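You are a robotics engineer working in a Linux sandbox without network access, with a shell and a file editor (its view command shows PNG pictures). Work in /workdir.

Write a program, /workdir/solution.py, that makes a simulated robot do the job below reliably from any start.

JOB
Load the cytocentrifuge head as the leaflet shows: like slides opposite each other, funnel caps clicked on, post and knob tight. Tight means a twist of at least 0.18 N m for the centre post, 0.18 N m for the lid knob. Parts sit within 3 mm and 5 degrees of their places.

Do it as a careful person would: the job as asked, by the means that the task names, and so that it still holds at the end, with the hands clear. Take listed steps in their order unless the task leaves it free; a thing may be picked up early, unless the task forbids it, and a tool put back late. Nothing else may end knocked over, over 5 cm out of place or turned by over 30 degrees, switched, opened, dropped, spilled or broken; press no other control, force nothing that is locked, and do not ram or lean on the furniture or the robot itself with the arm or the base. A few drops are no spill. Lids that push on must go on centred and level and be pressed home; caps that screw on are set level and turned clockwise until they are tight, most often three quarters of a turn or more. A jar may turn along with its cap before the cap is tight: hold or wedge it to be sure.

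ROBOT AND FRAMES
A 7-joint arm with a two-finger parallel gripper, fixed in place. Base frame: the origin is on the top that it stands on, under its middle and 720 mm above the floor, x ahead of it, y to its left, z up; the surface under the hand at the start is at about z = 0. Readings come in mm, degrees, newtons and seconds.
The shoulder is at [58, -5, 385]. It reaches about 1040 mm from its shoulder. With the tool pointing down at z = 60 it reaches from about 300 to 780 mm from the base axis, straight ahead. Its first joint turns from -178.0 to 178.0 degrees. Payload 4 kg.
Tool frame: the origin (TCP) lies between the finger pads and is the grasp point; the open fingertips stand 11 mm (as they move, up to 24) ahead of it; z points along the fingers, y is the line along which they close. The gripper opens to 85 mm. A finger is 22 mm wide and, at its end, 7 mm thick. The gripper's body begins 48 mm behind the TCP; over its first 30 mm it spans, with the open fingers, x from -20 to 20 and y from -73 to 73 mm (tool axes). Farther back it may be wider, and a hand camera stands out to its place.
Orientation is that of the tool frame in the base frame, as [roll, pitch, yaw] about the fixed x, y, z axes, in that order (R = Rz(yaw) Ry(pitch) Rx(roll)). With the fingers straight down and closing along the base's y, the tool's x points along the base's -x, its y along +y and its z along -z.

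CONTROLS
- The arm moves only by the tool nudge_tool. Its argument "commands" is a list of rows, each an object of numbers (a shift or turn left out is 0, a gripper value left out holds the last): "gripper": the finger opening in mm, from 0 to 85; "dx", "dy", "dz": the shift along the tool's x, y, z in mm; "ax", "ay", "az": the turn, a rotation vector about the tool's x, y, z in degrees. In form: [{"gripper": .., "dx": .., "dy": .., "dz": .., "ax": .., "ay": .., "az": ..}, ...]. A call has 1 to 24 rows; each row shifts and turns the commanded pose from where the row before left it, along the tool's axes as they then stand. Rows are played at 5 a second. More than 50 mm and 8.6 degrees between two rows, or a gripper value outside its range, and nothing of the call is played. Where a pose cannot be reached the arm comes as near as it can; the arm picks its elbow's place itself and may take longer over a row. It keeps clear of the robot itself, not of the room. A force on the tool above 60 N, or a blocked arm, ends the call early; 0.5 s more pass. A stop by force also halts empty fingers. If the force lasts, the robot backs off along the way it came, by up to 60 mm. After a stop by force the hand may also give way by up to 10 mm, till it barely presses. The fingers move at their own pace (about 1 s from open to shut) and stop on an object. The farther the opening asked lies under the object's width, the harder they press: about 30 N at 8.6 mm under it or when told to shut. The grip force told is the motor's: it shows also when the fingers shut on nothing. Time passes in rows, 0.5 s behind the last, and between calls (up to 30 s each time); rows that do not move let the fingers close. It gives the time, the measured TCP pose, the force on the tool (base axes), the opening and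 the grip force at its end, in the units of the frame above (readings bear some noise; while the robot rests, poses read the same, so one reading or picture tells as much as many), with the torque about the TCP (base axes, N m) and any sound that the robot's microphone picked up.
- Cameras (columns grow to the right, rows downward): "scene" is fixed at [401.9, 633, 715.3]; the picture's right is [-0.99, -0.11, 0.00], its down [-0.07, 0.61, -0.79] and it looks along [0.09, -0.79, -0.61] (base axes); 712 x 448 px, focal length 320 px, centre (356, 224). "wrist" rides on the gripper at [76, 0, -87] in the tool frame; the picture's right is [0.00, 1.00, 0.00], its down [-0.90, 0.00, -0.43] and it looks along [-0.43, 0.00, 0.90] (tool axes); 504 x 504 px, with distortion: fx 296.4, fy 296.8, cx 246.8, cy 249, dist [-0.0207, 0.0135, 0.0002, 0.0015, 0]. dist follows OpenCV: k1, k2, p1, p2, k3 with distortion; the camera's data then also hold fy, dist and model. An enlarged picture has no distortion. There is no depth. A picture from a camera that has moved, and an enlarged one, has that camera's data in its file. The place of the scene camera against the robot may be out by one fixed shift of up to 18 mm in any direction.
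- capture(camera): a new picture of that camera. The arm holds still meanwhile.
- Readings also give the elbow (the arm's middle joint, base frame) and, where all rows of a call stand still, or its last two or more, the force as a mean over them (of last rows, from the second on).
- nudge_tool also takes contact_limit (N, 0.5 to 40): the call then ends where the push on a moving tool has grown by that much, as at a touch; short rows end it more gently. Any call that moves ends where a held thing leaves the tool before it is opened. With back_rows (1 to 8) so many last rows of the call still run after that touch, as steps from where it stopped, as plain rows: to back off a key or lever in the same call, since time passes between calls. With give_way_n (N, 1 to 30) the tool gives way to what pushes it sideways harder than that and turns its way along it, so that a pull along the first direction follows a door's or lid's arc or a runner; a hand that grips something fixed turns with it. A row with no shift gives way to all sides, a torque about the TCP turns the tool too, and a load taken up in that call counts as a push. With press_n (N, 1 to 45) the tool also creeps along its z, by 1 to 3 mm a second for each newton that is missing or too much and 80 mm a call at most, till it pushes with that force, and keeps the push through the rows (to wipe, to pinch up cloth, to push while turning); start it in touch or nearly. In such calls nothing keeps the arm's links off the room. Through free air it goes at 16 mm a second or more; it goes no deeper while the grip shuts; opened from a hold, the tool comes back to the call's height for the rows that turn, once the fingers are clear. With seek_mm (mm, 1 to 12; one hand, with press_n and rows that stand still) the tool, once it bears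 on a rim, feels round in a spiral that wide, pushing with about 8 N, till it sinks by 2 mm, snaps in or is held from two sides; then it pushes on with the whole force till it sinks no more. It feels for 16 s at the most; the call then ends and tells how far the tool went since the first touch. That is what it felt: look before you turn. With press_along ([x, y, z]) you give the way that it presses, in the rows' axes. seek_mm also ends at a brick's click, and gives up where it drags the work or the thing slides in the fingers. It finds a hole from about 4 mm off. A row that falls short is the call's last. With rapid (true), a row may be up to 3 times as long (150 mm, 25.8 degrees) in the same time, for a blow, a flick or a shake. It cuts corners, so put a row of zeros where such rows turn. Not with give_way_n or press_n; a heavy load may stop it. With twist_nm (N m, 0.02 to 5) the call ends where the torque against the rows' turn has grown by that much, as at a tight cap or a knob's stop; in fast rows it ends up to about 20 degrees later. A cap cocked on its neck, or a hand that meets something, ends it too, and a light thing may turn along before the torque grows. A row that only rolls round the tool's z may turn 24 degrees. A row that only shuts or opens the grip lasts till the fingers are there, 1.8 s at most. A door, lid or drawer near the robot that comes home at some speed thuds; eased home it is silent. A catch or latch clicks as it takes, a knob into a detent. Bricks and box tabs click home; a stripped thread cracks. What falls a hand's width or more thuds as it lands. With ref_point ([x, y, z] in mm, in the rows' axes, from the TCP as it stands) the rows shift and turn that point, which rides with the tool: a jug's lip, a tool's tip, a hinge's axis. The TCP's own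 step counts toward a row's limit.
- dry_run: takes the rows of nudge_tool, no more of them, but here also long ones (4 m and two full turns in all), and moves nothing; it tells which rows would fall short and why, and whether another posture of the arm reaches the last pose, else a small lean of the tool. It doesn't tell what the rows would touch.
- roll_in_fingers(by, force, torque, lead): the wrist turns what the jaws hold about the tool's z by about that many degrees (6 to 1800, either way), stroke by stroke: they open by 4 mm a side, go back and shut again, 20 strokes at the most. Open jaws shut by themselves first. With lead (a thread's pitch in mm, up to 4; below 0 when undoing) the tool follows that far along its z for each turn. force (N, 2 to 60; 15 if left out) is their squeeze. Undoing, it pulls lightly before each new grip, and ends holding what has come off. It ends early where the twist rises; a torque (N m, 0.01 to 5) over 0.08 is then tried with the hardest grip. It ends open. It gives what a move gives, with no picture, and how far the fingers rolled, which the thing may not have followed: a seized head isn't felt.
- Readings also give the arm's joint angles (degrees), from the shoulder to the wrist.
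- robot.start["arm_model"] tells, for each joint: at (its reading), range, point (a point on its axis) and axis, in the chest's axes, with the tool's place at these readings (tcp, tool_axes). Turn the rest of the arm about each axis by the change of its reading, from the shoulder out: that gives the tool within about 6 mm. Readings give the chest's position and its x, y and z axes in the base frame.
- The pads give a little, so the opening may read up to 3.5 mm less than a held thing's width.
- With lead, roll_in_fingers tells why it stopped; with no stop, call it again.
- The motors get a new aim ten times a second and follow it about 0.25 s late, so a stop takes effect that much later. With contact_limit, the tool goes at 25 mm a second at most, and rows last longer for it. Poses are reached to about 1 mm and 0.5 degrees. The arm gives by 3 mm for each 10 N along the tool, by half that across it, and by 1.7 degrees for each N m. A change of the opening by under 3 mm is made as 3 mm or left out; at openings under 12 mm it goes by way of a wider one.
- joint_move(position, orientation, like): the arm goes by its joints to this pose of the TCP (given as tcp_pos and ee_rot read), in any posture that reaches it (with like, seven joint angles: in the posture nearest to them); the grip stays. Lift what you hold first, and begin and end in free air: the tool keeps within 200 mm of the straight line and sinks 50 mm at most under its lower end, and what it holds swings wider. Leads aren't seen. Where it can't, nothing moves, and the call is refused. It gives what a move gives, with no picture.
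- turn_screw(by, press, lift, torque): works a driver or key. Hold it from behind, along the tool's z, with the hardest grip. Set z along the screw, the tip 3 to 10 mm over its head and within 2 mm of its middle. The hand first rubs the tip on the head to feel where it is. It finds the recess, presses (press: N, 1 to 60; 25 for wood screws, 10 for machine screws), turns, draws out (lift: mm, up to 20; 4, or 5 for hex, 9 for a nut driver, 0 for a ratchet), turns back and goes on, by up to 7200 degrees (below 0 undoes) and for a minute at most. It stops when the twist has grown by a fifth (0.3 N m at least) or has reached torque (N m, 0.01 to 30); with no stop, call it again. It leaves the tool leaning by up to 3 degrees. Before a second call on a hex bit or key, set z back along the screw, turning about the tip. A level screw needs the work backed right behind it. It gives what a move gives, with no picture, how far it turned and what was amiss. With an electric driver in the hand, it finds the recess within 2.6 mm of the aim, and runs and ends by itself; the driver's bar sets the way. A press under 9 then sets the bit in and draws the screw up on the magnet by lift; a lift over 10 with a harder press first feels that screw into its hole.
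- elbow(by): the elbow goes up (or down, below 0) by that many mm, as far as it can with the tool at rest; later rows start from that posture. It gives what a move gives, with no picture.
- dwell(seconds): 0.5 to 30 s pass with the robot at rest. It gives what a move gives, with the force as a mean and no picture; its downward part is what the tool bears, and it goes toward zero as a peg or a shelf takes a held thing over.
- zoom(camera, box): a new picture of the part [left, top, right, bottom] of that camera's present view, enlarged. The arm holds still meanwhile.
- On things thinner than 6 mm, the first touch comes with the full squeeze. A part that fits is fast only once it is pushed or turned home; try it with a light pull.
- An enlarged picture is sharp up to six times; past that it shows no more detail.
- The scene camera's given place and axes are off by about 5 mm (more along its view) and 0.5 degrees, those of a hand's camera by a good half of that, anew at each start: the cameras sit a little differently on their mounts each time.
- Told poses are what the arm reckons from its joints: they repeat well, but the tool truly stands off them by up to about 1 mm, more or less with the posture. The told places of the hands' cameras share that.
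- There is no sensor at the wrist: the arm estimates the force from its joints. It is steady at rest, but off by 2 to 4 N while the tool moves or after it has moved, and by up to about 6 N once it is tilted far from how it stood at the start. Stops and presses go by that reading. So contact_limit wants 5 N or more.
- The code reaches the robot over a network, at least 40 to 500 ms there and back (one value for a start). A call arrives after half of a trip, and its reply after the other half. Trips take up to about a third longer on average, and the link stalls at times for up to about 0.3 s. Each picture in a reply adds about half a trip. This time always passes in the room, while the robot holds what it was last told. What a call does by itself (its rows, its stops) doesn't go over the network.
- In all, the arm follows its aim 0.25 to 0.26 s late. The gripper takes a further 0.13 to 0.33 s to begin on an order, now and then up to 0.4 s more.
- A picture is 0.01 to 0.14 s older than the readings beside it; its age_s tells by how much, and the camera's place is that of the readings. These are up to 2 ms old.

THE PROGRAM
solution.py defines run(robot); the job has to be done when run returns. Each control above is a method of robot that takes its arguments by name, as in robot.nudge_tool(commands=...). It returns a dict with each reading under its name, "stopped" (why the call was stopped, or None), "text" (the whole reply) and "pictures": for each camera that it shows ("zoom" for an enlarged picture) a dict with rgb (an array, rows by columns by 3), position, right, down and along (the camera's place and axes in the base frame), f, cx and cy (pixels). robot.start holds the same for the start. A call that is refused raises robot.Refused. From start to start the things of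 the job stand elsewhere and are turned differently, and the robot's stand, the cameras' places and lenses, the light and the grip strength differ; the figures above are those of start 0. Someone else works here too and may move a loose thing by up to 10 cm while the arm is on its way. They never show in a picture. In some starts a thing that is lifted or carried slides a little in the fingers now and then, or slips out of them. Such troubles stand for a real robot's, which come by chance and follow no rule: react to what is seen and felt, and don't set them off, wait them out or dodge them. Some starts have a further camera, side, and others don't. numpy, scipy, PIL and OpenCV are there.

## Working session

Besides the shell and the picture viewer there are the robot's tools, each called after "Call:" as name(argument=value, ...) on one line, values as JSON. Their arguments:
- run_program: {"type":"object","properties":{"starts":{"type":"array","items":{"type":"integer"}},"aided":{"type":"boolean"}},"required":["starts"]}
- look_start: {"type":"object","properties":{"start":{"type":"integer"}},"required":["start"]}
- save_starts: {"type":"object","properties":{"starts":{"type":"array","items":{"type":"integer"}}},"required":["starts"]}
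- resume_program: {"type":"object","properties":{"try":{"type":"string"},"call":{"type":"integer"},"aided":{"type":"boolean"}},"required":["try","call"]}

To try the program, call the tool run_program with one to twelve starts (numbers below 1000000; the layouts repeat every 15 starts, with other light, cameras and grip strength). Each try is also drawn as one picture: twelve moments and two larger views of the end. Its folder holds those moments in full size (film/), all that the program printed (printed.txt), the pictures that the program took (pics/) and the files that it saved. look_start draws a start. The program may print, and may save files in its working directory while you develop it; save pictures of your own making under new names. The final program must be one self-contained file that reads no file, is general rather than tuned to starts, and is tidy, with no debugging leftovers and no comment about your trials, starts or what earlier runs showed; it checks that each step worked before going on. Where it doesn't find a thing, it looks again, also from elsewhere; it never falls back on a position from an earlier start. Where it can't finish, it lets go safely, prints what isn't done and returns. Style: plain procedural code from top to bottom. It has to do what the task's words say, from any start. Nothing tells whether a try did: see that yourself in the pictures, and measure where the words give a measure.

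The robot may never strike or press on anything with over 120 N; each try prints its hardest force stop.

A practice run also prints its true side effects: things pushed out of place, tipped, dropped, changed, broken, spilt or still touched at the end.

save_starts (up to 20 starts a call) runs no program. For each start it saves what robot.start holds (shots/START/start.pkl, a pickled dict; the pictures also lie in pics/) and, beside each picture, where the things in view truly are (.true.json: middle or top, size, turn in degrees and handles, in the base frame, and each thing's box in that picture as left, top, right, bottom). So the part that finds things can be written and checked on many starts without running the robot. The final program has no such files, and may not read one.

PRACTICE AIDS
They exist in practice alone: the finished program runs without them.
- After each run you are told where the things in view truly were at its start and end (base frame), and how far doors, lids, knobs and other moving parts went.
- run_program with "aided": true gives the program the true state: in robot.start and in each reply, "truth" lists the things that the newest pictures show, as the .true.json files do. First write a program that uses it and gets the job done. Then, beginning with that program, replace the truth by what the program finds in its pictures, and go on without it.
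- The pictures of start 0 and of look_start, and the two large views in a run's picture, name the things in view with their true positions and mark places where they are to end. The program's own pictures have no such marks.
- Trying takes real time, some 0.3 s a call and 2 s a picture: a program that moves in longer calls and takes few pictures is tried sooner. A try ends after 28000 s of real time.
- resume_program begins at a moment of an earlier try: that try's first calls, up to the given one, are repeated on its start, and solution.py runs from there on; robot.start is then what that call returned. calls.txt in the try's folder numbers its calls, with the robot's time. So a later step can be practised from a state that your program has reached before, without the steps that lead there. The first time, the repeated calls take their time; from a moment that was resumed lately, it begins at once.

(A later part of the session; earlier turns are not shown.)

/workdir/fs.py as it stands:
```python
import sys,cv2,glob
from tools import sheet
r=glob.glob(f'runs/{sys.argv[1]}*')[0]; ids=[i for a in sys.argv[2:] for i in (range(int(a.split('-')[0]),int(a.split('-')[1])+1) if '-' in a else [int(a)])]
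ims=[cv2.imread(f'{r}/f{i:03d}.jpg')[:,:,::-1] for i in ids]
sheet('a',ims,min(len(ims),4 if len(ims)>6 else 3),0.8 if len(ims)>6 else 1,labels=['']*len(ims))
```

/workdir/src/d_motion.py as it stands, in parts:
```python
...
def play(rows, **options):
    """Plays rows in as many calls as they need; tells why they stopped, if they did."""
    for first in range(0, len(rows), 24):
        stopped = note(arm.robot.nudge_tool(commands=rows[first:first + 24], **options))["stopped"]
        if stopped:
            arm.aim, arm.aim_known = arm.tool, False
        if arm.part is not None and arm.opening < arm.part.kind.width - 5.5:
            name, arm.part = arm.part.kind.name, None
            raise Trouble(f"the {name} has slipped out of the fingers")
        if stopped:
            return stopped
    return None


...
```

Call:
run_program(starts=[15,16,17,18,21,22,25,26,27,29])

```text
start 15: the program ran to its end; ended at 1824 s after 795 calls; force stops 12, the hardest at 98 N; side effects: none; picture: runs/021_start15/film.png
truly, at the start (base frame, mm): rotor bowl middle [550.0, -19.0, 26.0], turned 136.0 degrees; carrier plate middle [312.0, 75.0, 16.0], turned 135.0 degrees; slide clip middle [489.0, 166.0, 33.0], turned 135.0 degrees; cell slide middle [445.0, 123.0, 42.0], turned 135.0 degrees; sample funnel middle [899.0, -206.0, 37.0], turned 139.0 degrees; slide clip middle [440.0, 216.0, 33.0], turned 135.0 degrees; cell slide middle [347.0, 222.0, 42.0], turned 135.0 degrees; sample funnel middle [846.0, -160.0, 37.0], turned 139.0 degrees; slide clip middle [391.0, 266.0, 33.0], turned 135.0 degrees; cell slide middle [396.0, 172.0, 42.0], turned 135.0 degrees; sample funnel middle [793.0, -114.0, 37.0], turned 139.0 degrees; slide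 clip middle [342.0, 316.0, 33.0], turned 135.0 degrees; cell slide middle [298.0, 272.0, 42.0], turned 135.0 degrees; sample funnel middle [740.0, -68.0, 37.0], turned 139.0 degrees; rotor lid middle [729.0, -302.0, 52.0], turned 139.0 degrees; funnel cap middle [677.0, -125.0, 10.0], turned 139.0 degrees
truly, at the end (base frame, mm): rotor bowl middle [550.0, -19.0, 26.0], turned 136.0 degrees; carrier plate middle [551.0, -19.0, 24.0], turned 137.0 degrees; slide clip middle [500.0, 29.0, 47.0], turned 46.0 degrees; cell slide middle [500.0, -72.0, 62.0], turned 136.0 degrees; sample funnel middle [928.0, -209.0, 18.0], turned 92.0 degrees; slide clip middle [503.0, -69.0, 47.0], turned 136.0 degrees; cell slide middle [605.0, -69.0, 62.0], turned -133.0 degrees; sample funnel middle [514.0, -58.0, 57.0], turned 136.0 degrees; slide clip middle [599.0, 32.0, 47.0], turned -43.0 degrees; cell slide middle [601.0, 35.0, 62.0], turned -43.0 degrees; sample funnel middle [591.0, -56.0, 57.0], turned -133.0 degrees; slide clip middle [602.0, -67.0, 47.0], turned -133.0 degrees; cell slide middle [497.0, 32.0, 62.0], turned 46.0 degrees; sample funnel middle [589.0, 21.0, 57.0], turned -43.0 degrees; rotor lid middle [729.0, -302.0, 52.0], turned 139.0 degrees; funnel cap middle [678.0, -125.0, 10.0], turned 139.0 degrees
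the funnel cannot be set down
the funnel cannot be set down
the arm did not get to [ 274. -635.  135.]: stopped in row 6: the force on the tool passed its limit at 72 N (the readings are from after the stop); the commanded pose is now the measured one
the funnel is not where it was
the arm did not get to [ 389. -440.  135.]: stopped in row 5: the force on the tool passed its limit at 84 N (the readings are from after the stop); the commanded pose is now the measured one
the funnel is not where it was
the funnel is not where it was
the funnel is not where it was
the funnel is not where it was
the funnel is not where it was
a funnel could not be put in
not done: funnels, caps, lid, knob
real 3064 s

start 16: the program ran to its end; ended at 1824 s after 891 calls; force stops 10, the hardest at 102 N; side effects: none; picture: runs/021_start16/film.png
truly, at the start (base frame, mm): rotor bowl middle [556.0, -9.0, 26.0], turned 140.0 degrees; carrier plate middle [357.0, 124.0, 16.0], turned 136.0 degrees; slide clip middle [532.0, 218.0, 33.0], turned 136.0 degrees; cell slide middle [489.0, 174.0, 42.0], turned 136.0 degrees; sample funnel middle [934.0, -197.0, 37.0], turned 132.0 degrees; slide clip middle [482.0, 267.0, 33.0], turned 136.0 degrees; cell slide middle [389.0, 271.0, 42.0], turned 136.0 degrees; sample funnel middle [887.0, -145.0, 37.0], turned 132.0 degrees; slide clip middle [432.0, 316.0, 33.0], turned 136.0 degrees; cell slide middle [439.0, 223.0, 42.0], turned 136.0 degrees; sample funnel middle [840.0, -93.0, 37.0], turned 132.0 degrees; slide clip middle [382.0, 365.0, 33.0], turned 136.0 degrees; cell slide middle [339.0, 320.0, 42.0], turned 136.0 degrees; sample funnel middle [793.0, -42.0, 37.0], turned 132.0 degrees; rotor lid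 middle [754.0, -273.0, 52.0], turned 132.0 degrees; funnel cap middle [724.0, -91.0, 10.0], turned 132.0 degrees
truly, at the end (base frame, mm): rotor bowl middle [557.0, -9.0, 26.0], turned 140.0 degrees; carrier plate middle [557.0, -9.0, 24.0], turned 140.0 degrees; slide clip middle [504.0, 36.0, 47.0], turned 50.0 degrees; cell slide middle [614.0, -57.0, 62.0], turned -130.0 degrees; sample funnel middle [789.0, -13.0, 17.0], turned 125.0 degrees; slide clip middle [512.0, -63.0, 47.0], turned 140.0 degrees; cell slide middle [605.0, 47.0, 62.0], turned -40.0 degrees; sample funnel middle [522.0, -51.0, 57.0], turned 140.0 degrees; slide clip middle [602.0, 45.0, 47.0], turned -40.0 degrees; cell slide middle [501.0, 38.0, 62.0], turned 50.0 degrees; sample funnel middle [599.0, -45.0, 57.0], turned -130.0 degrees; slide clip middle [611.0, -54.0, 47.0], turned -130.0 degrees; cell slide middle [510.0, -66.0, 62.0], turned 140.0 degrees; sample funnel middle [592.0, 33.0, 57.0], turned -40.0 degrees; rotor lid middle [754.0, -273.0, 52.0], turned 132.0 degrees; funnel cap middle [724.0, -91.0, 10.0], turned 132.0 degrees
the funnel cannot be set down
the funnel is not where it was
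a funnel is not to be found
the funnel is not where it was
the arm did not get to [ 255. -434.  135.]: stopped in row 6: the force on the tool passed its limit at 64 N (the readings are from after the stop); the commanded pose is now the measured one
there is no way to take the funnel
the funnel is not where it was
the funnel is not where it was
a funnel could not be put in
not done: funnels, caps, lid, knob
real 3064 s

start 17: the program ran to its end; ended at 1252 s after 447 calls; force stops 0; side effects: none; picture: runs/021_start17/film.png
truly, at the start (base frame, mm): rotor bowl middle [523.0, -42.0, 26.0], turned 135.0 degrees; carrier plate middle [312.0, 87.0, 16.0], turned 131.0 degrees; slide clip middle [495.0, 166.0, 33.0], turned 131.0 degrees; cell slide middle [448.0, 125.0, 42.0], turned 131.0 degrees; sample funnel middle [901.0, -230.0, 37.0], turned 132.0 degrees; slide clip middle [449.0, 219.0, 33.0], turned 131.0 degrees; cell slide middle [356.0, 231.0, 42.0], turned 131.0 degrees; sample funnel middle [854.0, -178.0, 37.0], turned 132.0 degrees; slide clip middle [403.0, 272.0, 33.0], turned 131.0 degrees; cell slide middle [402.0, 178.0, 42.0], turned 131.0 degrees; sample funnel middle [808.0, -126.0, 37.0], turned 132.0 degrees; slide clip middle [357.0, 325.0, 33.0], turned 131.0 degrees; cell slide middle [311.0, 284.0, 42.0], turned 131.0 degrees; sample funnel middle [761.0, -74.0, 37.0], turned 132.0 degrees; rotor lid middle [721.0, -305.0, 52.0], turned 132.0 degrees; funnel cap middle [691.0, -123.0, 10.0], turned 132.0 degrees
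truly, at the end (base frame, mm): rotor bowl middle [524.0, -43.0, 26.0], turned 135.0 degrees; carrier plate middle [524.0, -43.0, 24.0], turned 135.0 degrees; slide clip middle [475.0, 8.0, 47.0], turned 44.0 degrees; cell slide middle [471.0, -95.0, 62.0], turned 135.0 degrees; sample funnel middle [486.0, -4.0, 57.0], turned 44.0 degrees; slide clip middle [474.0, -92.0, 47.0], turned 135.0 degrees; cell slide middle [473.0, 10.0, 62.0], turned 45.0 degrees; sample funnel middle [486.0, -81.0, 57.0], turned 135.0 degrees; slide clip middle [574.0, -92.0, 47.0], turned -136.0 degrees; cell slide middle [578.0, 9.0, 62.0], turned -46.0 degrees; sample funnel middle [563.0, -81.0, 57.0], turned -136.0 degrees; slide clip middle [574.0, 7.0, 47.0], turned -46.0 degrees; cell slide middle [577.0, -95.0, 62.0], turned -136.0 degrees; sample funnel middle [563.0, -5.0, 57.0], turned -46.0 degrees; rotor lid middle [523.0, -43.0, 80.0], turned 157.0 degrees; funnel cap middle [490.0, -8.0, 87.0], turned 92.0 degrees
the head is loaded
real 2584 s

start 18: the program ran to its end; ended at 1360 s after 555 calls; force stops 0; side effects: none; picture: runs/021_start18/film.png
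truly, at the start (base frame, mm): rotor bowl middle [581.0, 14.0, 26.0], turned 136.0 degrees; carrier plate middle [353.0, 131.0, 16.0], turned 131.0 degrees; slide clip middle [535.0, 212.0, 33.0], turned 131.0 degrees; cell slide middle [488.0, 171.0, 42.0], turned 131.0 degrees; sample funnel middle [937.0, -159.0, 37.0], turned 137.0 degrees; slide clip middle [489.0, 264.0, 33.0], turned 131.0 degrees; cell slide middle [396.0, 276.0, 42.0], turned 131.0 degrees; sample funnel middle [886.0, -112.0, 37.0], turned 137.0 degrees; slide clip middle [442.0, 317.0, 33.0], turned 131.0 degrees; cell slide middle [442.0, 223.0, 42.0], turned 131.0 degrees; sample funnel middle [834.0, -65.0, 37.0], turned 137.0 degrees; slide clip middle [396.0, 369.0, 33.0], turned 131.0 degrees; cell slide middle [349.0, 328.0, 42.0], turned 131.0 degrees; sample funnel middle [783.0, -17.0, 37.0], turned 137.0 degrees; rotor lid middle [765.0, -251.0, 52.0], turned 137.0 degrees; funnel cap middle [718.0, -73.0, 10.0], turned 137.0 degrees
truly, at the end (base frame, mm): rotor bowl middle [584.0, 11.0, 26.0], turned 134.0 degrees; carrier plate middle [584.0, 11.0, 24.0], turned 134.0 degrees; slide clip middle [534.0, -37.0, 47.0], turned 133.0 degrees; cell slide middle [531.0, -40.0, 62.0], turned 133.0 degrees; sample funnel middle [545.0, -26.0, 57.0], turned 133.0 degrees; slide clip middle [536.0, 62.0, 47.0], turned 44.0 degrees; cell slide middle [533.0, 65.0, 62.0], turned 44.0 degrees; sample funnel middle [547.0, 50.0, 57.0], turned 44.0 degrees; slide clip middle [632.0, -40.0, 47.0], turned -136.0 degrees; cell slide middle [637.0, 63.0, 62.0], turned -46.0 degrees; sample funnel middle [623.0, 49.0, 57.0], turned -46.0 degrees; slide clip middle [635.0, 60.0, 47.0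], turned -46.0 degrees; cell slide middle [636.0, -42.0, 62.0], turned -136.0 degrees; sample funnel middle [622.0, -28.0, 57.0], turned -136.0 degrees; rotor lid middle [583.0, 10.0, 80.0], turned 144.0 degrees; funnel cap middle [549.0, -22.0, 87.0], turned -174.0 degrees
the clip is not where it was
the cap is not where it was
the head is loaded
real 2771 s

start 21: the program ran to its end; ended at 1158 s after 493 calls; force stops 0; side effects: none; picture: runs/021_start21/film.png
truly, at the start (base frame, mm): rotor bowl middle [501.0, -57.0, 26.0], turned 135.0 degrees; carrier plate middle [282.0, 56.0, 16.0], turned 133.0 degrees; slide clip middle [462.0, 142.0, 33.0], turned 133.0 degrees; cell slide middle [416.0, 100.0, 42.0], turned 133.0 degrees; sample funnel middle [879.0, -301.0, 37.0], turned 128.0 degrees; slide clip middle [414.0, 193.0, 33.0], turned 133.0 degrees; cell slide middle [321.0, 202.0, 42.0], turned 133.0 degrees; sample funnel middle [836.0, -247.0, 37.0], turned 128.0 degrees; slide clip middle [366.0, 244.0, 33.0], turned 133.0 degrees; cell slide middle [369.0, 151.0, 42.0], turned 133.0 degrees; sample funnel middle [792.0, -192.0, 37.0], turned 128.0 degrees; slide clip middle [319.0, 295.0, 33.0], turned 133.0 degrees; cell slide middle [273.0, 253.0, 42.0], turned 133.0 degrees; sample funnel middle [749.0, -137.0, 37.0], turned 128.0 degrees; rotor lid middle [694.0, -365.0, 52.0], turned 128.0 degrees; funnel cap middle [676.0, -182.0, 10.0], turned 128.0 degrees
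truly, at the end (base frame, mm): rotor bowl middle [501.0, -57.0, 26.0], turned 135.0 degrees; carrier plate middle [501.0, -57.0, 24.0], turned 135.0 degrees; slide clip middle [450.0, -8.0, 47.0], turned 45.0 degrees; cell slide middle [449.0, -110.0, 62.0], turned 135.0 degrees; sample funnel middle [462.0, -19.0, 57.0], turned 45.0 degrees; slide clip middle [451.0, -107.0, 47.0], turned 135.0 degrees; cell slide middle [447.0, -5.0, 62.0], turned 45.0 degrees; sample funnel middle [463.0, -97.0, 57.0], turned 135.0 degrees; slide clip middle [550.0, -106.0, 47.0], turned -135.0 degrees; cell slide middle [553.0, -4.0, 62.0], turned -44.0 degrees; sample funnel middle [539.0, -95.0, 57.0], turned -135.0 degrees; slide clip middle [550.0, -7.0, 47.0], turned -44.0 degrees; cell slide middle [553.0, -109.0, 62.0], turned -135.0 degrees; sample funnel middle [539.0, -19.0, 57.0], turned -44.0 degrees; rotor lid middle [501.0, -57.0, 80.0], turned 165.0 degrees; funnel cap middle [466.0, -23.0, 87.0], turned 93.0 degrees
the head is loaded
real 2484 s

start 22: the program ran to its end; ended at 1362 s after 479 calls; force stops 0; side effects: none; picture: runs/021_start22/film.png
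truly, at the start (base frame, mm): rotor bowl middle [559.0, -78.0, 26.0], turned 135.0 degrees; carrier plate middle [357.0, 61.0, 16.0], turned 131.0 degrees; slide clip middle [540.0, 140.0, 33.0], turned 131.0 degrees; cell slide middle [493.0, 99.0, 42.0], turned 131.0 degrees; sample funnel middle [929.0, -252.0, 37.0], turned 138.0 degrees; slide clip middle [494.0, 193.0, 33.0], turned 131.0 degrees; cell slide middle [402.0, 205.0, 42.0], turned 131.0 degrees; sample funnel middle [878.0, -204.0, 37.0], turned 138.0 degrees; slide clip middle [449.0, 246.0, 33.0], turned 131.0 degrees; cell slide middle [447.0, 152.0, 42.0], turned 131.0 degrees; sample funnel middle [826.0, -157.0, 37.0], turned 138.0 degrees; slide clip middle [403.0, 299.0, 33.0], turned 131.0 degrees; cell slide middle [356.0, 258.0, 42.0], turned 131.0 degrees; sample funnel middle [774.0, -110.0, 37.0], turned 138.0 degrees; rotor lid middle [757.0, -344.0, 52.0], turned 138.0 degrees; funnel cap middle [710.0, -166.0, 10.0], turned 138.0 degrees
truly, at the end (base frame, mm): rotor bowl middle [559.0, -78.0, 26.0], turned 135.0 degrees; carrier plate middle [559.0, -77.0, 24.0], turned 135.0 degrees; slide clip middle [510.0, -28.0, 47.0], turned 45.0 degrees; cell slide middle [507.0, -131.0, 62.0], turned 135.0 degrees; sample funnel middle [521.0, -38.0, 57.0], turned 45.0 degrees; slide clip middle [509.0, -127.0, 47.0], turned 135.0 degrees; cell slide middle [612.0, -130.0, 62.0], turned -135.0 degrees; sample funnel middle [521.0, -116.0, 57.0], turned 135.0 degrees; slide clip middle [609.0, -28.0, 47.0], turned -44.0 degrees; cell slide middle [612.0, -25.0, 62.0], turned -44.0 degrees; sample funnel middle [598.0, -40.0, 57.0], turned -44.0 degrees; slide clip middle [609.0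, -127.0, 47.0], turned -135.0 degrees; cell slide middle [507.0, -25.0, 62.0], turned 45.0 degrees; sample funnel middle [598.0, -116.0, 57.0], turned -135.0 degrees; rotor lid middle [560.0, -78.0, 80.0], turned 153.0 degrees; funnel cap middle [525.0, -42.0, 87.0], turned 101.0 degrees
the head is loaded
real 2724 s

start 25: the program ran to its end; ended at 1289 s after 455 calls; force stops 0; side effects: none; picture: runs/021_start25/film.png
truly, at the start (base frame, mm): rotor bowl middle [518.0, -55.0, 26.0], turned 133.0 degrees; carrier plate middle [318.0, 100.0, 16.0], turned 132.0 degrees; slide clip middle [499.0, 184.0, 33.0], turned 132.0 degrees; cell slide middle [453.0, 142.0, 42.0], turned 132.0 degrees; sample funnel middle [914.0, -230.0, 37.0], turned 136.0 degrees; slide clip middle [452.0, 235.0, 33.0], turned 132.0 degrees; cell slide middle [359.0, 245.0, 42.0], turned 132.0 degrees; sample funnel middle [864.0, -182.0, 37.0], turned 136.0 degrees; slide clip middle [405.0, 287.0, 33.0], turned 132.0 degrees; cell slide middle [406.0, 194.0, 42.0], turned 132.0 degrees; sample funnel middle [814.0, -133.0, 37.0], turned 136.0 degrees; slide clip middle [357.0, 339.0, 33.0], turned 132.0 degrees; cell slide middle [312.0, 297.0, 42.0], turned 132.0 degrees; sample funnel middle [764.0, -84.0, 37.0], turned 136.0 degrees; rotor lid middle [739.0, -317.0, 52.0], turned 136.0 degrees; funnel cap middle [698.0, -138.0, 10.0], turned 136.0 degrees
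truly, at the end (base frame, mm): rotor bowl middle [518.0, -55.0, 26.0], turned 133.0 degrees; carrier plate middle [518.0, -55.0, 24.0], turned 132.0 degrees; slide clip middle [471.0, -3.0, 47.0], turned 42.0 degrees; cell slide middle [464.0, -106.0, 62.0], turned 132.0 degrees; sample funnel middle [482.0, -15.0, 57.0], turned 42.0 degrees; slide clip middle [466.0, -103.0, 47.0], turned 132.0 degrees; cell slide middle [468.0, 0.0, 62.0], turned 42.0 degrees; sample funnel middle [478.0, -92.0, 57.0], turned 132.0 degrees; slide clip middle [566.0, -107.0, 47.0], turned -138.0 degrees; cell slide middle [573.0, -5.0, 62.0], turned -48.0 degrees; sample funnel middle [555.0, -95.0, 57.0], turned -138.0 degrees; slide clip middle [570.0, -8.0, 47.0], turned -48.0 degrees; cell slide middle [568.0, -110.0, 62.0], turned -138.0 degrees; sample funnel middle [559.0, -19.0, 57.0], turned -48.0 degrees; rotor lid middle [519.0, -56.0, 80.0], turned 157.0 degrees; funnel cap middle [486.0, -19.0, 87.0], turned 95.0 degrees
the head is loaded
real 2663 s

start 26: the program ran to its end; ended at 1290 s after 544 calls; force stops 0; side effects: none; picture: runs/021_start26/film.png
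truly, at the start (base frame, mm): rotor bowl middle [559.0, -7.0, 26.0], turned 135.0 degrees; carrier plate middle [361.0, 118.0, 16.0], turned 138.0 degrees; slide clip middle [533.0, 219.0, 33.0], turned 138.0 degrees; cell slide middle [492.0, 173.0, 42.0], turned 138.0 degrees; sample funnel middle [958.0, -182.0, 37.0], turned 142.0 degrees; slide clip middle [481.0, 266.0, 33.0], turned 138.0 degrees; cell slide middle [387.0, 267.0, 42.0], turned 138.0 degrees; sample funnel middle [902.0, -140.0, 37.0], turned 142.0 degrees; slide clip middle [429.0, 313.0, 33.0], turned 138.0 degrees; cell slide middle [439.0, 220.0, 42.0], turned 138.0 degrees; sample funnel middle [847.0, -97.0, 37.0], turned 142.0 degrees; slide clip middle [377.0, 360.0, 33.0], turned 138.0 degrees; cell slide middle [335.0, 313.0, 42.0], turned 138.0 degrees; sample funnel middle [791.0, -54.0, 37.0], turned 142.0 degrees; rotor lid middle [794.0, -289.0, 52.0], turned 142.0 degrees; funnel cap middle [732.0, -115.0, 10.0], turned 142.0 degrees
truly, at the end (base frame, mm): rotor bowl middle [559.0, -7.0, 26.0], turned 135.0 degrees; carrier plate middle [559.0, -7.0, 24.0], turned 135.0 degrees; slide clip middle [510.0, 43.0, 47.0], turned 45.0 degrees; cell slide middle [613.0, -59.0, 62.0], turned -135.0 degrees; sample funnel middle [521.0, 32.0, 57.0], turned 45.0 degrees; slide clip middle [510.0, -57.0, 47.0], turned 135.0 degrees; cell slide middle [612.0, 45.0, 62.0], turned -45.0 degrees; sample funnel middle [522.0, -46.0, 57.0], turned 135.0 degrees; slide clip middle [609.0, 43.0, 47.0], turned -44.0 degrees; cell slide middle [507.0, 46.0, 62.0], turned 45.0 degrees; sample funnel middle [598.0, 31.0, 57.0], turned -44.0 degrees; slide clip middle [609.0, -56.0, 47.0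], turned -135.0 degrees; cell slide middle [508.0, -60.0, 62.0], turned 135.0 degrees; sample funnel middle [599.0, -44.0, 57.0], turned -135.0 degrees; rotor lid middle [559.0, -7.0, 80.0], turned 168.0 degrees; funnel cap middle [525.0, 28.0, 87.0], turned 107.0 degrees
the clip is not where it was
the head is loaded
real 2647 s

start 27: the program ran to its end; ended at 1203 s after 463 calls; force stops 0; side effects: none; picture: runs/021_start27/film.png
truly, at the start (base frame, mm): rotor bowl middle [523.0, -42.0, 26.0], turned 135.0 degrees; carrier plate middle [303.0, 92.0, 16.0], turned 129.0 degrees; slide clip middle [488.0, 164.0, 33.0], turned 129.0 degrees; cell slide middle [440.0, 125.0, 42.0], turned 129.0 degrees; sample funnel middle [899.0, -249.0, 37.0], turned 129.0 degrees; slide clip middle [445.0, 219.0, 33.0], turned 129.0 degrees; cell slide middle [353.0, 234.0, 42.0], turned 129.0 degrees; sample funnel middle [855.0, -194.0, 37.0], turned 129.0 degrees; slide clip middle [401.0, 273.0, 33.0], turned 129.0 degrees; cell slide middle [396.0, 180.0, 42.0], turned 129.0 degrees; sample funnel middle [811.0, -140.0, 37.0], turned 129.0 degrees; slide clip middle [357.0, 328.0, 33.0], turned 129.0 degrees; cell slide middle [309.0, 289.0, 42.0], turned 129.0 degrees; sample funnel middle [767.0, -85.0, 37.0], turned 129.0 degrees; rotor lid middle [715.0, -314.0, 52.0], turned 129.0 degrees; funnel cap middle [695.0, -131.0, 10.0], turned 129.0 degrees
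truly, at the end (base frame, mm): rotor bowl middle [523.0, -42.0, 26.0], turned 135.0 degrees; carrier plate middle [523.0, -42.0, 24.0], turned 135.0 degrees; slide clip middle [474.0, 8.0, 47.0], turned 45.0 degrees; cell slide middle [470.0, -94.0, 62.0], turned 135.0 degrees; sample funnel middle [486.0, -2.0, 57.0], turned 45.0 degrees; slide clip middle [473.0, -91.0, 47.0], turned 135.0 degrees; cell slide middle [471.0, 11.0, 62.0], turned 45.0 degrees; sample funnel middle [485.0, -81.0, 57.0], turned 135.0 degrees; slide clip middle [573.0, -91.0, 47.0], turned -135.0 degrees; cell slide middle [576.0, 10.0, 62.0], turned -46.0 degrees; sample funnel middle [562.0, -80.0, 57.0], turned -135.0 degrees; slide clip middle [574.0, 8.0, 47.0], turned -45.0 degrees; cell slide middle [576.0, -94.0, 62.0], turned -135.0 degrees; sample funnel middle [562.0, -4.0, 57.0], turned -45.0 degrees; rotor lid middle [523.0, -43.0, 80.0], turned 152.0 degrees; funnel cap middle [490.0, -7.0, 87.0], turned 98.0 degrees
the head is loaded
real 2611 s

start 29: the program ran to its end; ended at 2795 s after 1580 calls; force stops 10, the hardest at 73 N; side effects: none; picture: runs/021_start29/film.png
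truly, at the start (base frame, mm): rotor bowl middle [523.0, -51.0, 26.0], turned 132.0 degrees; carrier plate middle [316.0, 92.0, 16.0], turned 133.0 degrees; slide clip middle [496.0, 177.0, 33.0], turned 133.0 degrees; cell slide middle [450.0, 135.0, 42.0], turned 133.0 degrees; sample funnel middle [905.0, -230.0, 37.0], turned 134.0 degrees; slide clip middle [448.0, 228.0, 33.0], turned 133.0 degrees; cell slide middle [355.0, 238.0, 42.0], turned 133.0 degrees; sample funnel middle [857.0, -179.0, 37.0], turned 134.0 degrees; slide clip middle [401.0, 280.0, 33.0], turned 133.0 degrees; cell slide middle [403.0, 186.0, 42.0], turned 133.0 degrees; sample funnel middle [809.0, -128.0, 37.0], turned 134.0 degrees; slide clip middle [353.0, 331.0, 33.0], turned 133.0 degrees; cell slide middle [308.0, 289.0, 42.0], turned 133.0 degrees; sample funnel middle [761.0, -78.0, 37.0], turned 134.0 degrees; rotor lid middle [727.0, -310.0, 52.0], turned 134.0 degrees; funnel cap middle [693.0, -129.0, 10.0], turned 134.0 degrees
truly, at the end (base frame, mm): rotor bowl middle [524.0, -51.0, 26.0], turned 132.0 degrees; carrier plate middle [524.0, -50.0, 24.0], turned 132.0 degrees; slide clip middle [478.0, 2.0, 47.0], turned 42.0 degrees; cell slide middle [574.0, -105.0, 62.0], turned -138.0 degrees; sample funnel middle [484.0, -87.0, 57.0], turned 132.0 degrees; slide clip middle [472.0, -97.0, 47.0], turned 132.0 degrees; cell slide middle [469.0, -100.0, 62.0], turned 131.0 degrees; sample funnel middle [561.0, -90.0, 57.0], turned -138.0 degrees; slide clip middle [571.0, -103.0, 47.0], turned -138.0 degrees; cell slide middle [476.0, 5.0, 62.0], turned 42.0 degrees; sample funnel middle [565.0, -14.0, 57.0], turned -49.0 degrees; slide clip middle [576.0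, -4.0, 47.0], turned -49.0 degrees; sample funnel middle [723.0, -89.0, 23.0], turned -10.0 degrees; rotor lid middle [727.0, -310.0, 52.0], turned 134.0 degrees; funnel cap middle [692.0, -129.0, 10.0], turned 133.0 degrees; funnel cap middle [651.0, -168.0, 10.0], turned 134.0 degrees
the funnel does not go into its seat
the funnel does not sit in the fingers as it should
the funnel does not sit in the fingers as it should
a funnel is not to be found
a funnel is not to be found
the funnel is not where it was
a funnel is not to be found
a funnel is not to be found
a funnel is not to be found
a funnel is not to be found
a funnel is not to be found
a funnel is not to be found
a funnel could not be put in
not done: funnels, caps, lid, knob
real 4621 s
```

```bash
cd /workdir && n=$(grep -n "TAKE funnel" runs/021_start15/log.txt | sed -n 5p | cut -d: -f1); sed -n "$((n-5)),$((n+62))p" runs/021_start15/log.txt | sed 's/nudge_tool//; s/{.contact_limit.: /{/; s/the force on the tool changed.*/TOUCH/' | cut -c1-200; grep "THINGS" runs/021_start15/log.txt | tail -9 | cut -c1-260
```

```text
276  24  t761/1519 [ 873.4 -207.4  163.8] F [0.9 1.3 0.4] Tz -0.09 op 40.1 0.1 J [-22  71 -11  38  -4  44  29] 
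277  3  t762/1521 [ 871.7 -206.4  130.1] F [1.  0.2 0.5] Tz 0.00 op 40.1 0.1 J [-22  73 -11  39  -4  41  29] 
278   FIT 88 measure_loose funnel 1.00 d [ 0.8 -1.3  0. ] [ 0.   0.  -1.9] at [ 889.  -216.2    4. ] y139.0 tilt0.0
278   FIT 89 measure_loose funnel 1.00 d [-5.3 -2.1  0. ] [ 0.   0.  18.1] at [ 889.  -216.2    4. ] y138.9 tilt0.0
278   FIT 90 measure_loose funnel 0.78 d [-0.9 -1.3  0. ] [0.  0.  1.9] at [ 895.8 -220.1    4. ] y162.7 tilt0.0
278 TAKE funnel (-135, 30, 0)
279  5 {12} t767/1528 [ 899.4 -201.6   81.8] F [-0.4  2.2  1.4] Tz -0.01 op 40.1 0.1 J [-19  83  -9  24  -4  46  26] 
280  3  t769/1533 [ 899.4 -201.7   82.1] F [-0.4  2.4  1.7] Tz -0.01 op 22.1 34.9 J [-19  83  -9  24  -4  45  26] 
281  4  t771/1537 [ 899.3 -201.3   96.5] F [-0.1  3.3 -0.8] Tz -0.22 op 22.1 34.9 J [-19  81  -9  25  -4  46  26] 
282  4  t772/1540 [ 899.2 -202.   116.8] F [-0.2  2.3 -0.3] Tz -0.13 op 22.1 35.3 J [-19  80  -9  25  -4  48  25] 
283  19  t777/1552 [741.  -63.9 136.1] F [0.5 1.1 0.7] Tz 0.03 op 21.1 34.8 J [-13  52  -8  88  -3  10  16] 
284   FIT 91 measure_hold funnel 0.71 d [ 2.6  1.7 -0.8] [-0.  -0.  -1.4] at [727.6 -77.9  57.2] y137.4 tilt0.1
284   FIT 92 measure_hold funnel 0.78 d [-1.  -3.1 -0.4] [-4.1  3.8 -4.7] at [733.5 -76.7  57.6] y133.9 tilt5.7
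285  3  t779/1557 [743.3 -63.4 101.3] F [-0.4  0.5  0.5] Tz -0.04 op 21.1 34.9 J [-13  56  -9  88  -2   7  17] 
286  3  t781/1561 [744.  -64.1 101. ] F [-0.7  0.9  0.5] Tz -0.03 op 21.1 34.7 J [-13  56  -9  87  -2   7  17] 
287  20 {9} t784/1569 [747.3 -64.5  94.1] F [-0.3  0.9  1. ] Tz -0.02 op 20.7 34.7 J [-14  57  -9  87  -2   6  17] stopped in row 12: TOUCH
287   LOWERED funnel [-3.6 -2.3 11.1] [-0.4  0.3 -0.1]
288  6  t786/1574 [743.9 -63.5 136.9] F [ 1.7  1.2 -0.7] Tz -0.04 op 20.7 35.2 J [-13  52  -8  87  -2  12  16] 
289  11  t789/1582 [743.2 -64.5 136.8] F [-0.6  2.2  0.5] Tz -0.05 op 20.7 35.1 J [-14  52  -9  87  -2  12  16] 
290   FIT 93 measure_hold funnel 0.79 d [-0.8 -0.4  1.6] [0.  0.  1.7] at [730.7 -79.   59.6] y140.1 tilt0.1
290   FIT 94 measure_hold funnel 0.82 d [-2.6 -0.9  1.9] [-0.4  1.9  0.5] at [732.3 -79.8  59.8] y138.8 tilt1.8
291  3  t792/1588 [743.7 -64.3  99.7] F [-0.3  1.7  0.8] Tz -0.10 op 20.7 34.9 J [-12  56  -7  88  -2   7  15] 
292  20 {9} t794/1595 [744.7 -64.7  93.1] F [0.9 1.9 3.2] Tz -0.10 op 20.4 34.4 J [-12  57  -7  88  -2   6  15] stopped in row 10: TOUCH
292   LOWERED funnel [-2.  -0.5 11.8] [-0.1  0.3  0.1]
293  6  t796/1600 [742.4 -63.5 135. ] F [-0.3  1.6 -0.5] Tz -0.01 op 20.4 34.9 J [-12  52  -8  88  -2  11  15] 
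294  11  t800/1607 [743.2 -64.  135. ] F [0.  0.8 1. ] Tz 0.00 op 20.4 35.0 J [-12  52  -8  88  -2  11  15] 
295   FIT 95 measure_hold funnel 0.82 d [ 0.4 -0.1  0.9] [-0.   0.  -2.8] at [730.2 -77.6  58.6] y135.8 tilt0.2
296  3  t802/1613 [743.1 -63.6  98.8] F [0.2 0.8 1.9] Tz 0.09 op 20.4 34.8 J [-14  57  -9  87  -1   8  17] 
297  20 {9} t805/1622 [744.5 -63.4  92.2] F [0.6 1.6 2. ] Tz 0.13 op 20.4 35.0 J [-14  57  -9  87  -1   7  17] stopped in row 12: TOUCH
297   LOWERED funnel [-1.3 -0.9 11.9] [ 0.3  0.2 -0.2]
298  6  t807/1627 [741.2 -64.2 134.3] F [ 0.2  1.7 -0.7] Tz -0.07 op 20.4 34.8 J [-15  53 -10  88  -1  12  17] 
298 PRINT the funnel cannot be set down
299  18  t812/1638 [ 901.2 -201.8  133.6] F [-0.5  1.9  0.9] Tz 0.00 op 20.4 34.5 J [-20  80 -12  22  -2  51  28] 
300   FIT 96 measure_hold funnel 0.76 d [ 1.9  0.3 -0. ] [ 0.   0.  -4.5] at [ 887.6 -215.1   57.1] y134.6 tilt0.3
300   FIT 97 measure_hold funnel 0.75 d [ 0.2 -1.3 -0.1] [-1.4  0.5 -1.3] at [ 889.9 -215.    57. ] y137.7 tilt1.7
301  3  t814/1645 [ 902.4 -201.9   99. ] F [1.1 1.  1. ] Tz -0.03 op 20.4 34.9 J [-20  85 -13  16  -3  54  34] 
302  3  t815/1648 [ 902.  -201.9   98.2] F [1.5 0.9 1. ] Tz 0.05 op 20.4 34.8 J [-20  85 -13  16  -3  54  34] 
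303  20 {9} t819/1657 [ 902.5 -201.9   92.3] F [1.9 0.8 2.1] Tz 0.08 op 20.4 35.0 J [-20  86 -13  15  -3  53  34] stopped in row 12: TOUCH
303   LOWERED funnel [-0.8 -0.1 11.9] [0.2 0.1 0. ]
304  6  t821/1662 [ 900.9 -201.4  134.2] F [-0.1  1.3  1. ] Tz -0.05 op 20.4 34.8 J [-20  82 -13  17  -3  55  33] 
305  11  t824/1670 [ 901.8 -201.8  133.9] F [0.6 2.  0.6] Tz 0.06 op 20.4 34.6 J [-20  83 -13  14  -3  58  33] 
306   FIT 98 measure_hold funnel 0.80 d [ 1.3 -0.3  1.1] [ 0.   0.  -5.1] at [ 887.8 -215.    58.6] y133.9 tilt0.4
307  3  t826/1676 [ 901.4 -201.1   97.2] F [0.5 0.9 1. ] Tz 0.10 op 20.4 35.1 J [-20  91 -14   2  -4  63  40] 
308  20 {9} t830/1685 [ 902.4 -201.6   91.9] F [0.5 1.  2.2] Tz 0.17 op 20.4 34.4 J [-20  92 -14   2  -4  63  40] stopped in row 12: TOUCH
308   LOWERED funnel [-1.2 -0.6 12.6] [0.1 0.3 0.1]
309  6  t832/1690 [ 900.9 -202.   134.1] F [0.3 1.6 0.1] Tz -0.01 op 20.4 34.7 J [-20  87 -15   4  -4  65  39] 
310  11  t835/1697 [ 900.7 -201.4  131.8] F [0.4 1.4 0.7] Tz 0.11 op 20.4 34.4 J [-20  88 -14   4  -4  65  39] 
311   FIT 99 measure_hold funnel 0.75 d [ 1.3 -0.1 -0.1] [-0.   0.  -2.8] at [ 887.4 -214.9   56.3] y136.2 tilt0.2
311   FIT 100 measure_hold funnel 0.78 d [ 0.6 -1.  -0.1] [-0.8  0.4 -2.5] at [ 888.5 -214.6   56.3] y136.5 tilt0.9
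312  3  t837/1703 [ 899.8 -200.8  109.1] F [0.5 0.9 1.5] Tz 0.07 op 20.4 34.9 J [-20  90 -15   1  -5  65  42] 
313  20 {9} t842/1716 [ 901.  -201.2   92.1] F [-1.8  2.4  8.3] Tz 0.09 op 20.4 33.9 J [-20  91 -14   2  -5  63  42] 
313   LOWERED funnel [ 0.7 -0.2 12.6] [-0.1  0.5 -1.3]
314  6  t845/1723 [ 898.6 -200.   125.3] F [ 0.1  1.5 -0.6] Tz -0.03 op 20.4 35.6 J [-20  89  -7   2 -13  66  42] 
314 PRINT the funnel cannot be set down
315  12  t848/1731 [ 901.2 -201.6  173.3] F [0.2 1.7 0.7] Tz 0.01 op 20.4 34.4 J [-20  85  12   2 -32  69  43] 
316  10  t854/1743 [ 899.3 -200.9  149.7] F [0.  0.2 0.6] Tz 0.10 op 20.4 35.1 J [-19  86  62   2 -81  69  42] 
317  24 {9} t856/1750 [ 899.  -201.   134.3] F [0.3 0.3 0.8] Tz 0.06 op 20.4 35.2 J [-18  88  72   2 -91  69  42] 
318  5 {9} t858/1754 [ 898.8 -201.5  126.4] F [0.2 1.5 1.3] Tz 0.18 op 20.4 34.8 J [-18  88  71   2 -91  68  43] 
319  3  t860/1758 [ 898.8 -201.5  126.5] F [0.1 1.4 1.3] Tz 0.17 op 31.3 0.0 J [-18  88  71   2 -91  68  43] 
320  4  t862/1764 [ 872.8 -209.9  173.8] F [0.7 1.6 1.3] Tz 0.07 op 31.3 0.0 J [-10  80  66  28 -89  71  59] 
321  16  t866/1770 [ 619.8 -351.   334.1] F [1.2 1.6 0.5] Tz -0.11 op 31.3 0.0 J [  3  58  86  74 -73  78  41] 
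324 elbow 0 {'by': 200} t870/1777 [ 619.6 -350.6  334.2] F [0.4 1.  0.5] Tz -0.08 op 31.3 0.1 J [-15  38  31  74 -26  53  18] 
325  13  t874/1782 [720.2  -0.2 336. ] F [0.  1.6 1.2] Tz -0.04 op 31.3 0.0 J [ 12  37  22  74 -18  50  13] 
328  13  t878/1790 [620.  349.7 335.6] F [0.7 0.9 0.5] Tz 0.13 op 31.3 0.0 J [ 40  36  14  74 -11  49   8] 
331  11  t882/1796 [347.8 319.  335.6] F [0.7 1.1 1.4] Tz 0.05 op 31.3 0.0 J [ 55  15   9 104  -3  54   3] 
334  12  t886/1803 [490.7  -0.3 334.7] F [-1.1  2.1  0.4] Tz 0.08 op 31.3 0.1 J [ 23  16  30 104 -11  55  12] 
337  12  t891/1810 [ 347.5 -319.5  335.1] F [0.3 2.6 1. ] Tz 0.02 op 31.3 0.1 J [-11  19  49 104 -19  56  19] 
340  8  t894/1816 [ 293.7 -233.3  335.2] F [0.1 1.5 0.2] Tz 0.02 op 31.3 0.1 J [-12  27  48  97 -14  84  19] 
363 THINGS knob[238. 213.] y6 0.97; cap[ 564. -254.] y0 1.00; cap[ 639. -168.] y-6 1.00; cap[ 601. -211.] y-6 1.00; cap[ 676. -125.] y0 0.97; lid[ 728. -302.] y-6 0.78; funnel[ 260. -648.] y135 0.51;
407 THINGS knob[238. 213.] y6 0.98; cap[ 601. -211.] y-6 1.00; cap[ 639. -168.] y6 1.00; cap[ 564. -254.] y-6 1.00; cap[ 677. -125.] y6 0.97; lid[ 728. -302.] y0 0.87; funnel[ 480. -350.] y3 0.56;
505 THINGS knob[238. 213.] y6 0.98; cap[ 564. -254.] y-6 1.00; cap[ 639. -168.] y6 1.00; cap[ 601. -211.] y0 1.00; cap[ 676. -125.] y6 1.00; lid[ 728. -302.] y-6 0.78; funnel[ 373. -450.] y122 0.45;
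546 THINGS knob[238. 213.] y6 0.93; cap[ 601. -212.] y6 1.00; cap[ 639. -169.] y0 1.00; cap[ 677. -125.] y0 1.00; cap[ 564. -254.] y-6 1.00; lid[ 728. -302.] y0 0.86; funnel[ 481. -395.] y165 0.66;
589 THINGS knob[238. 213.] y-6 0.98; cap[ 639. -168.] y6 1.00; cap[ 564. -254.] y-6 1.00; cap[ 601. -211.] y6 1.00; cap[ 676. -125.] y6 1.00; lid[ 728. -302.] y-6 0.76; funnel[ 301. -202.] y133 0.47;
625 THINGS knob[238. 212.] y6 1.00; cap[ 639. -168.] y-6 1.00; cap[ 601. -211.] y6 1.00; cap[ 564. -254.] y-6 1.00; cap[ 677. -125.] y0 0.97; lid[ 727. -302.] y0 0.89; funnel[ 480. -395.] y160 0.69;
712 THINGS knob[237. 212.] y-6 0.98; cap[ 676. -125.] y-6 1.00; cap[ 638. -168.] y-6 1.00; cap[ 564. -254.] y0 1.00; cap[ 601. -211.] y-6 1.00; lid[ 728. -302.] y6 0.75; funnel[ 516. -397.] y127 0.46;
755 THINGS knob[238. 213.] y0 0.98; cap[ 601. -212.] y0 1.00; cap[ 639. -169.] y6 1.00; cap[ 677. -125.] y0 1.00; cap[ 564. -254.] y-6 1.00; lid[ 728. -302.] y0 0.87; funnel[ 466. -373.] y17 0.54;
794 THINGS knob[238. 213.] y0 0.98; cap[ 676. -125.] y6 1.00; cap[ 564. -254.] y0 1.00; cap[ 602. -211.] y6 1.00; cap[ 639. -168.] y6 1.00; lid[ 728. -302.] y-6 0.79; funnel[ 403. -341.] y-45 0.61;
```

```bash
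cd /workdir && grep -B1 -A1 "measure_hold funnel" runs/021_start15/log.txt | grep -v nudge | head -12 | cut -c1-160; python3 fs.py 021_start15 88 82 91-93 95
```

```text
226   FIT 66 measure_hold funnel 0.95 d [ 0.8 -1.2 -0.9] [ 0.  -0.   0.2] at [599.  -65.4 108.8] y-133.2 tilt0.2
226   FIT 67 insert clip 0.97 d [ 0.1  0.1 -0. ] [ 0.   0.  -0.2] at [601.2 -66.8  18. ] y-133.5 tilt0.0
--
242   FIT 73 measure_hold funnel 0.89 d [-0.1 -0.9 -0.4] [-0.  0. -0.] at [596.   30.6 109.7] y-43.3 tilt0.1
242   FIT 74 insert clip 1.00 d [ 0.6  0.1 -0. ] [0.  0.  0.3] at [598.2  32.1  18. ] y-43.0 tilt0.0
--
256   FIT 79 measure_hold funnel 0.70 d [-0.2 -1.1 -0.5] [0.  0.  1.3] at [732.  -77.5  56.4] y140.1 tilt0.3
256   FIT 80 measure_hold funnel 0.97 d [-1.2 -0.6  0.1] [0.4 1.7 0.6] at [732.3 -78.6  57. ] y139.5 tilt2.0
--
270   FIT 85 measure_hold funnel 0.93 d [-0.3 -0.7 -1.2] [-0.  -0.   0.7] at [503.8 -68.9 108.8] y137.2 tilt0.0
270   FIT 86 insert clip 0.92 d [-0.1 -0.4 -0. ] [ 0.   0.  -0.5] at [502.5 -69.6  18. ] y136.3 tilt0.0
--
```

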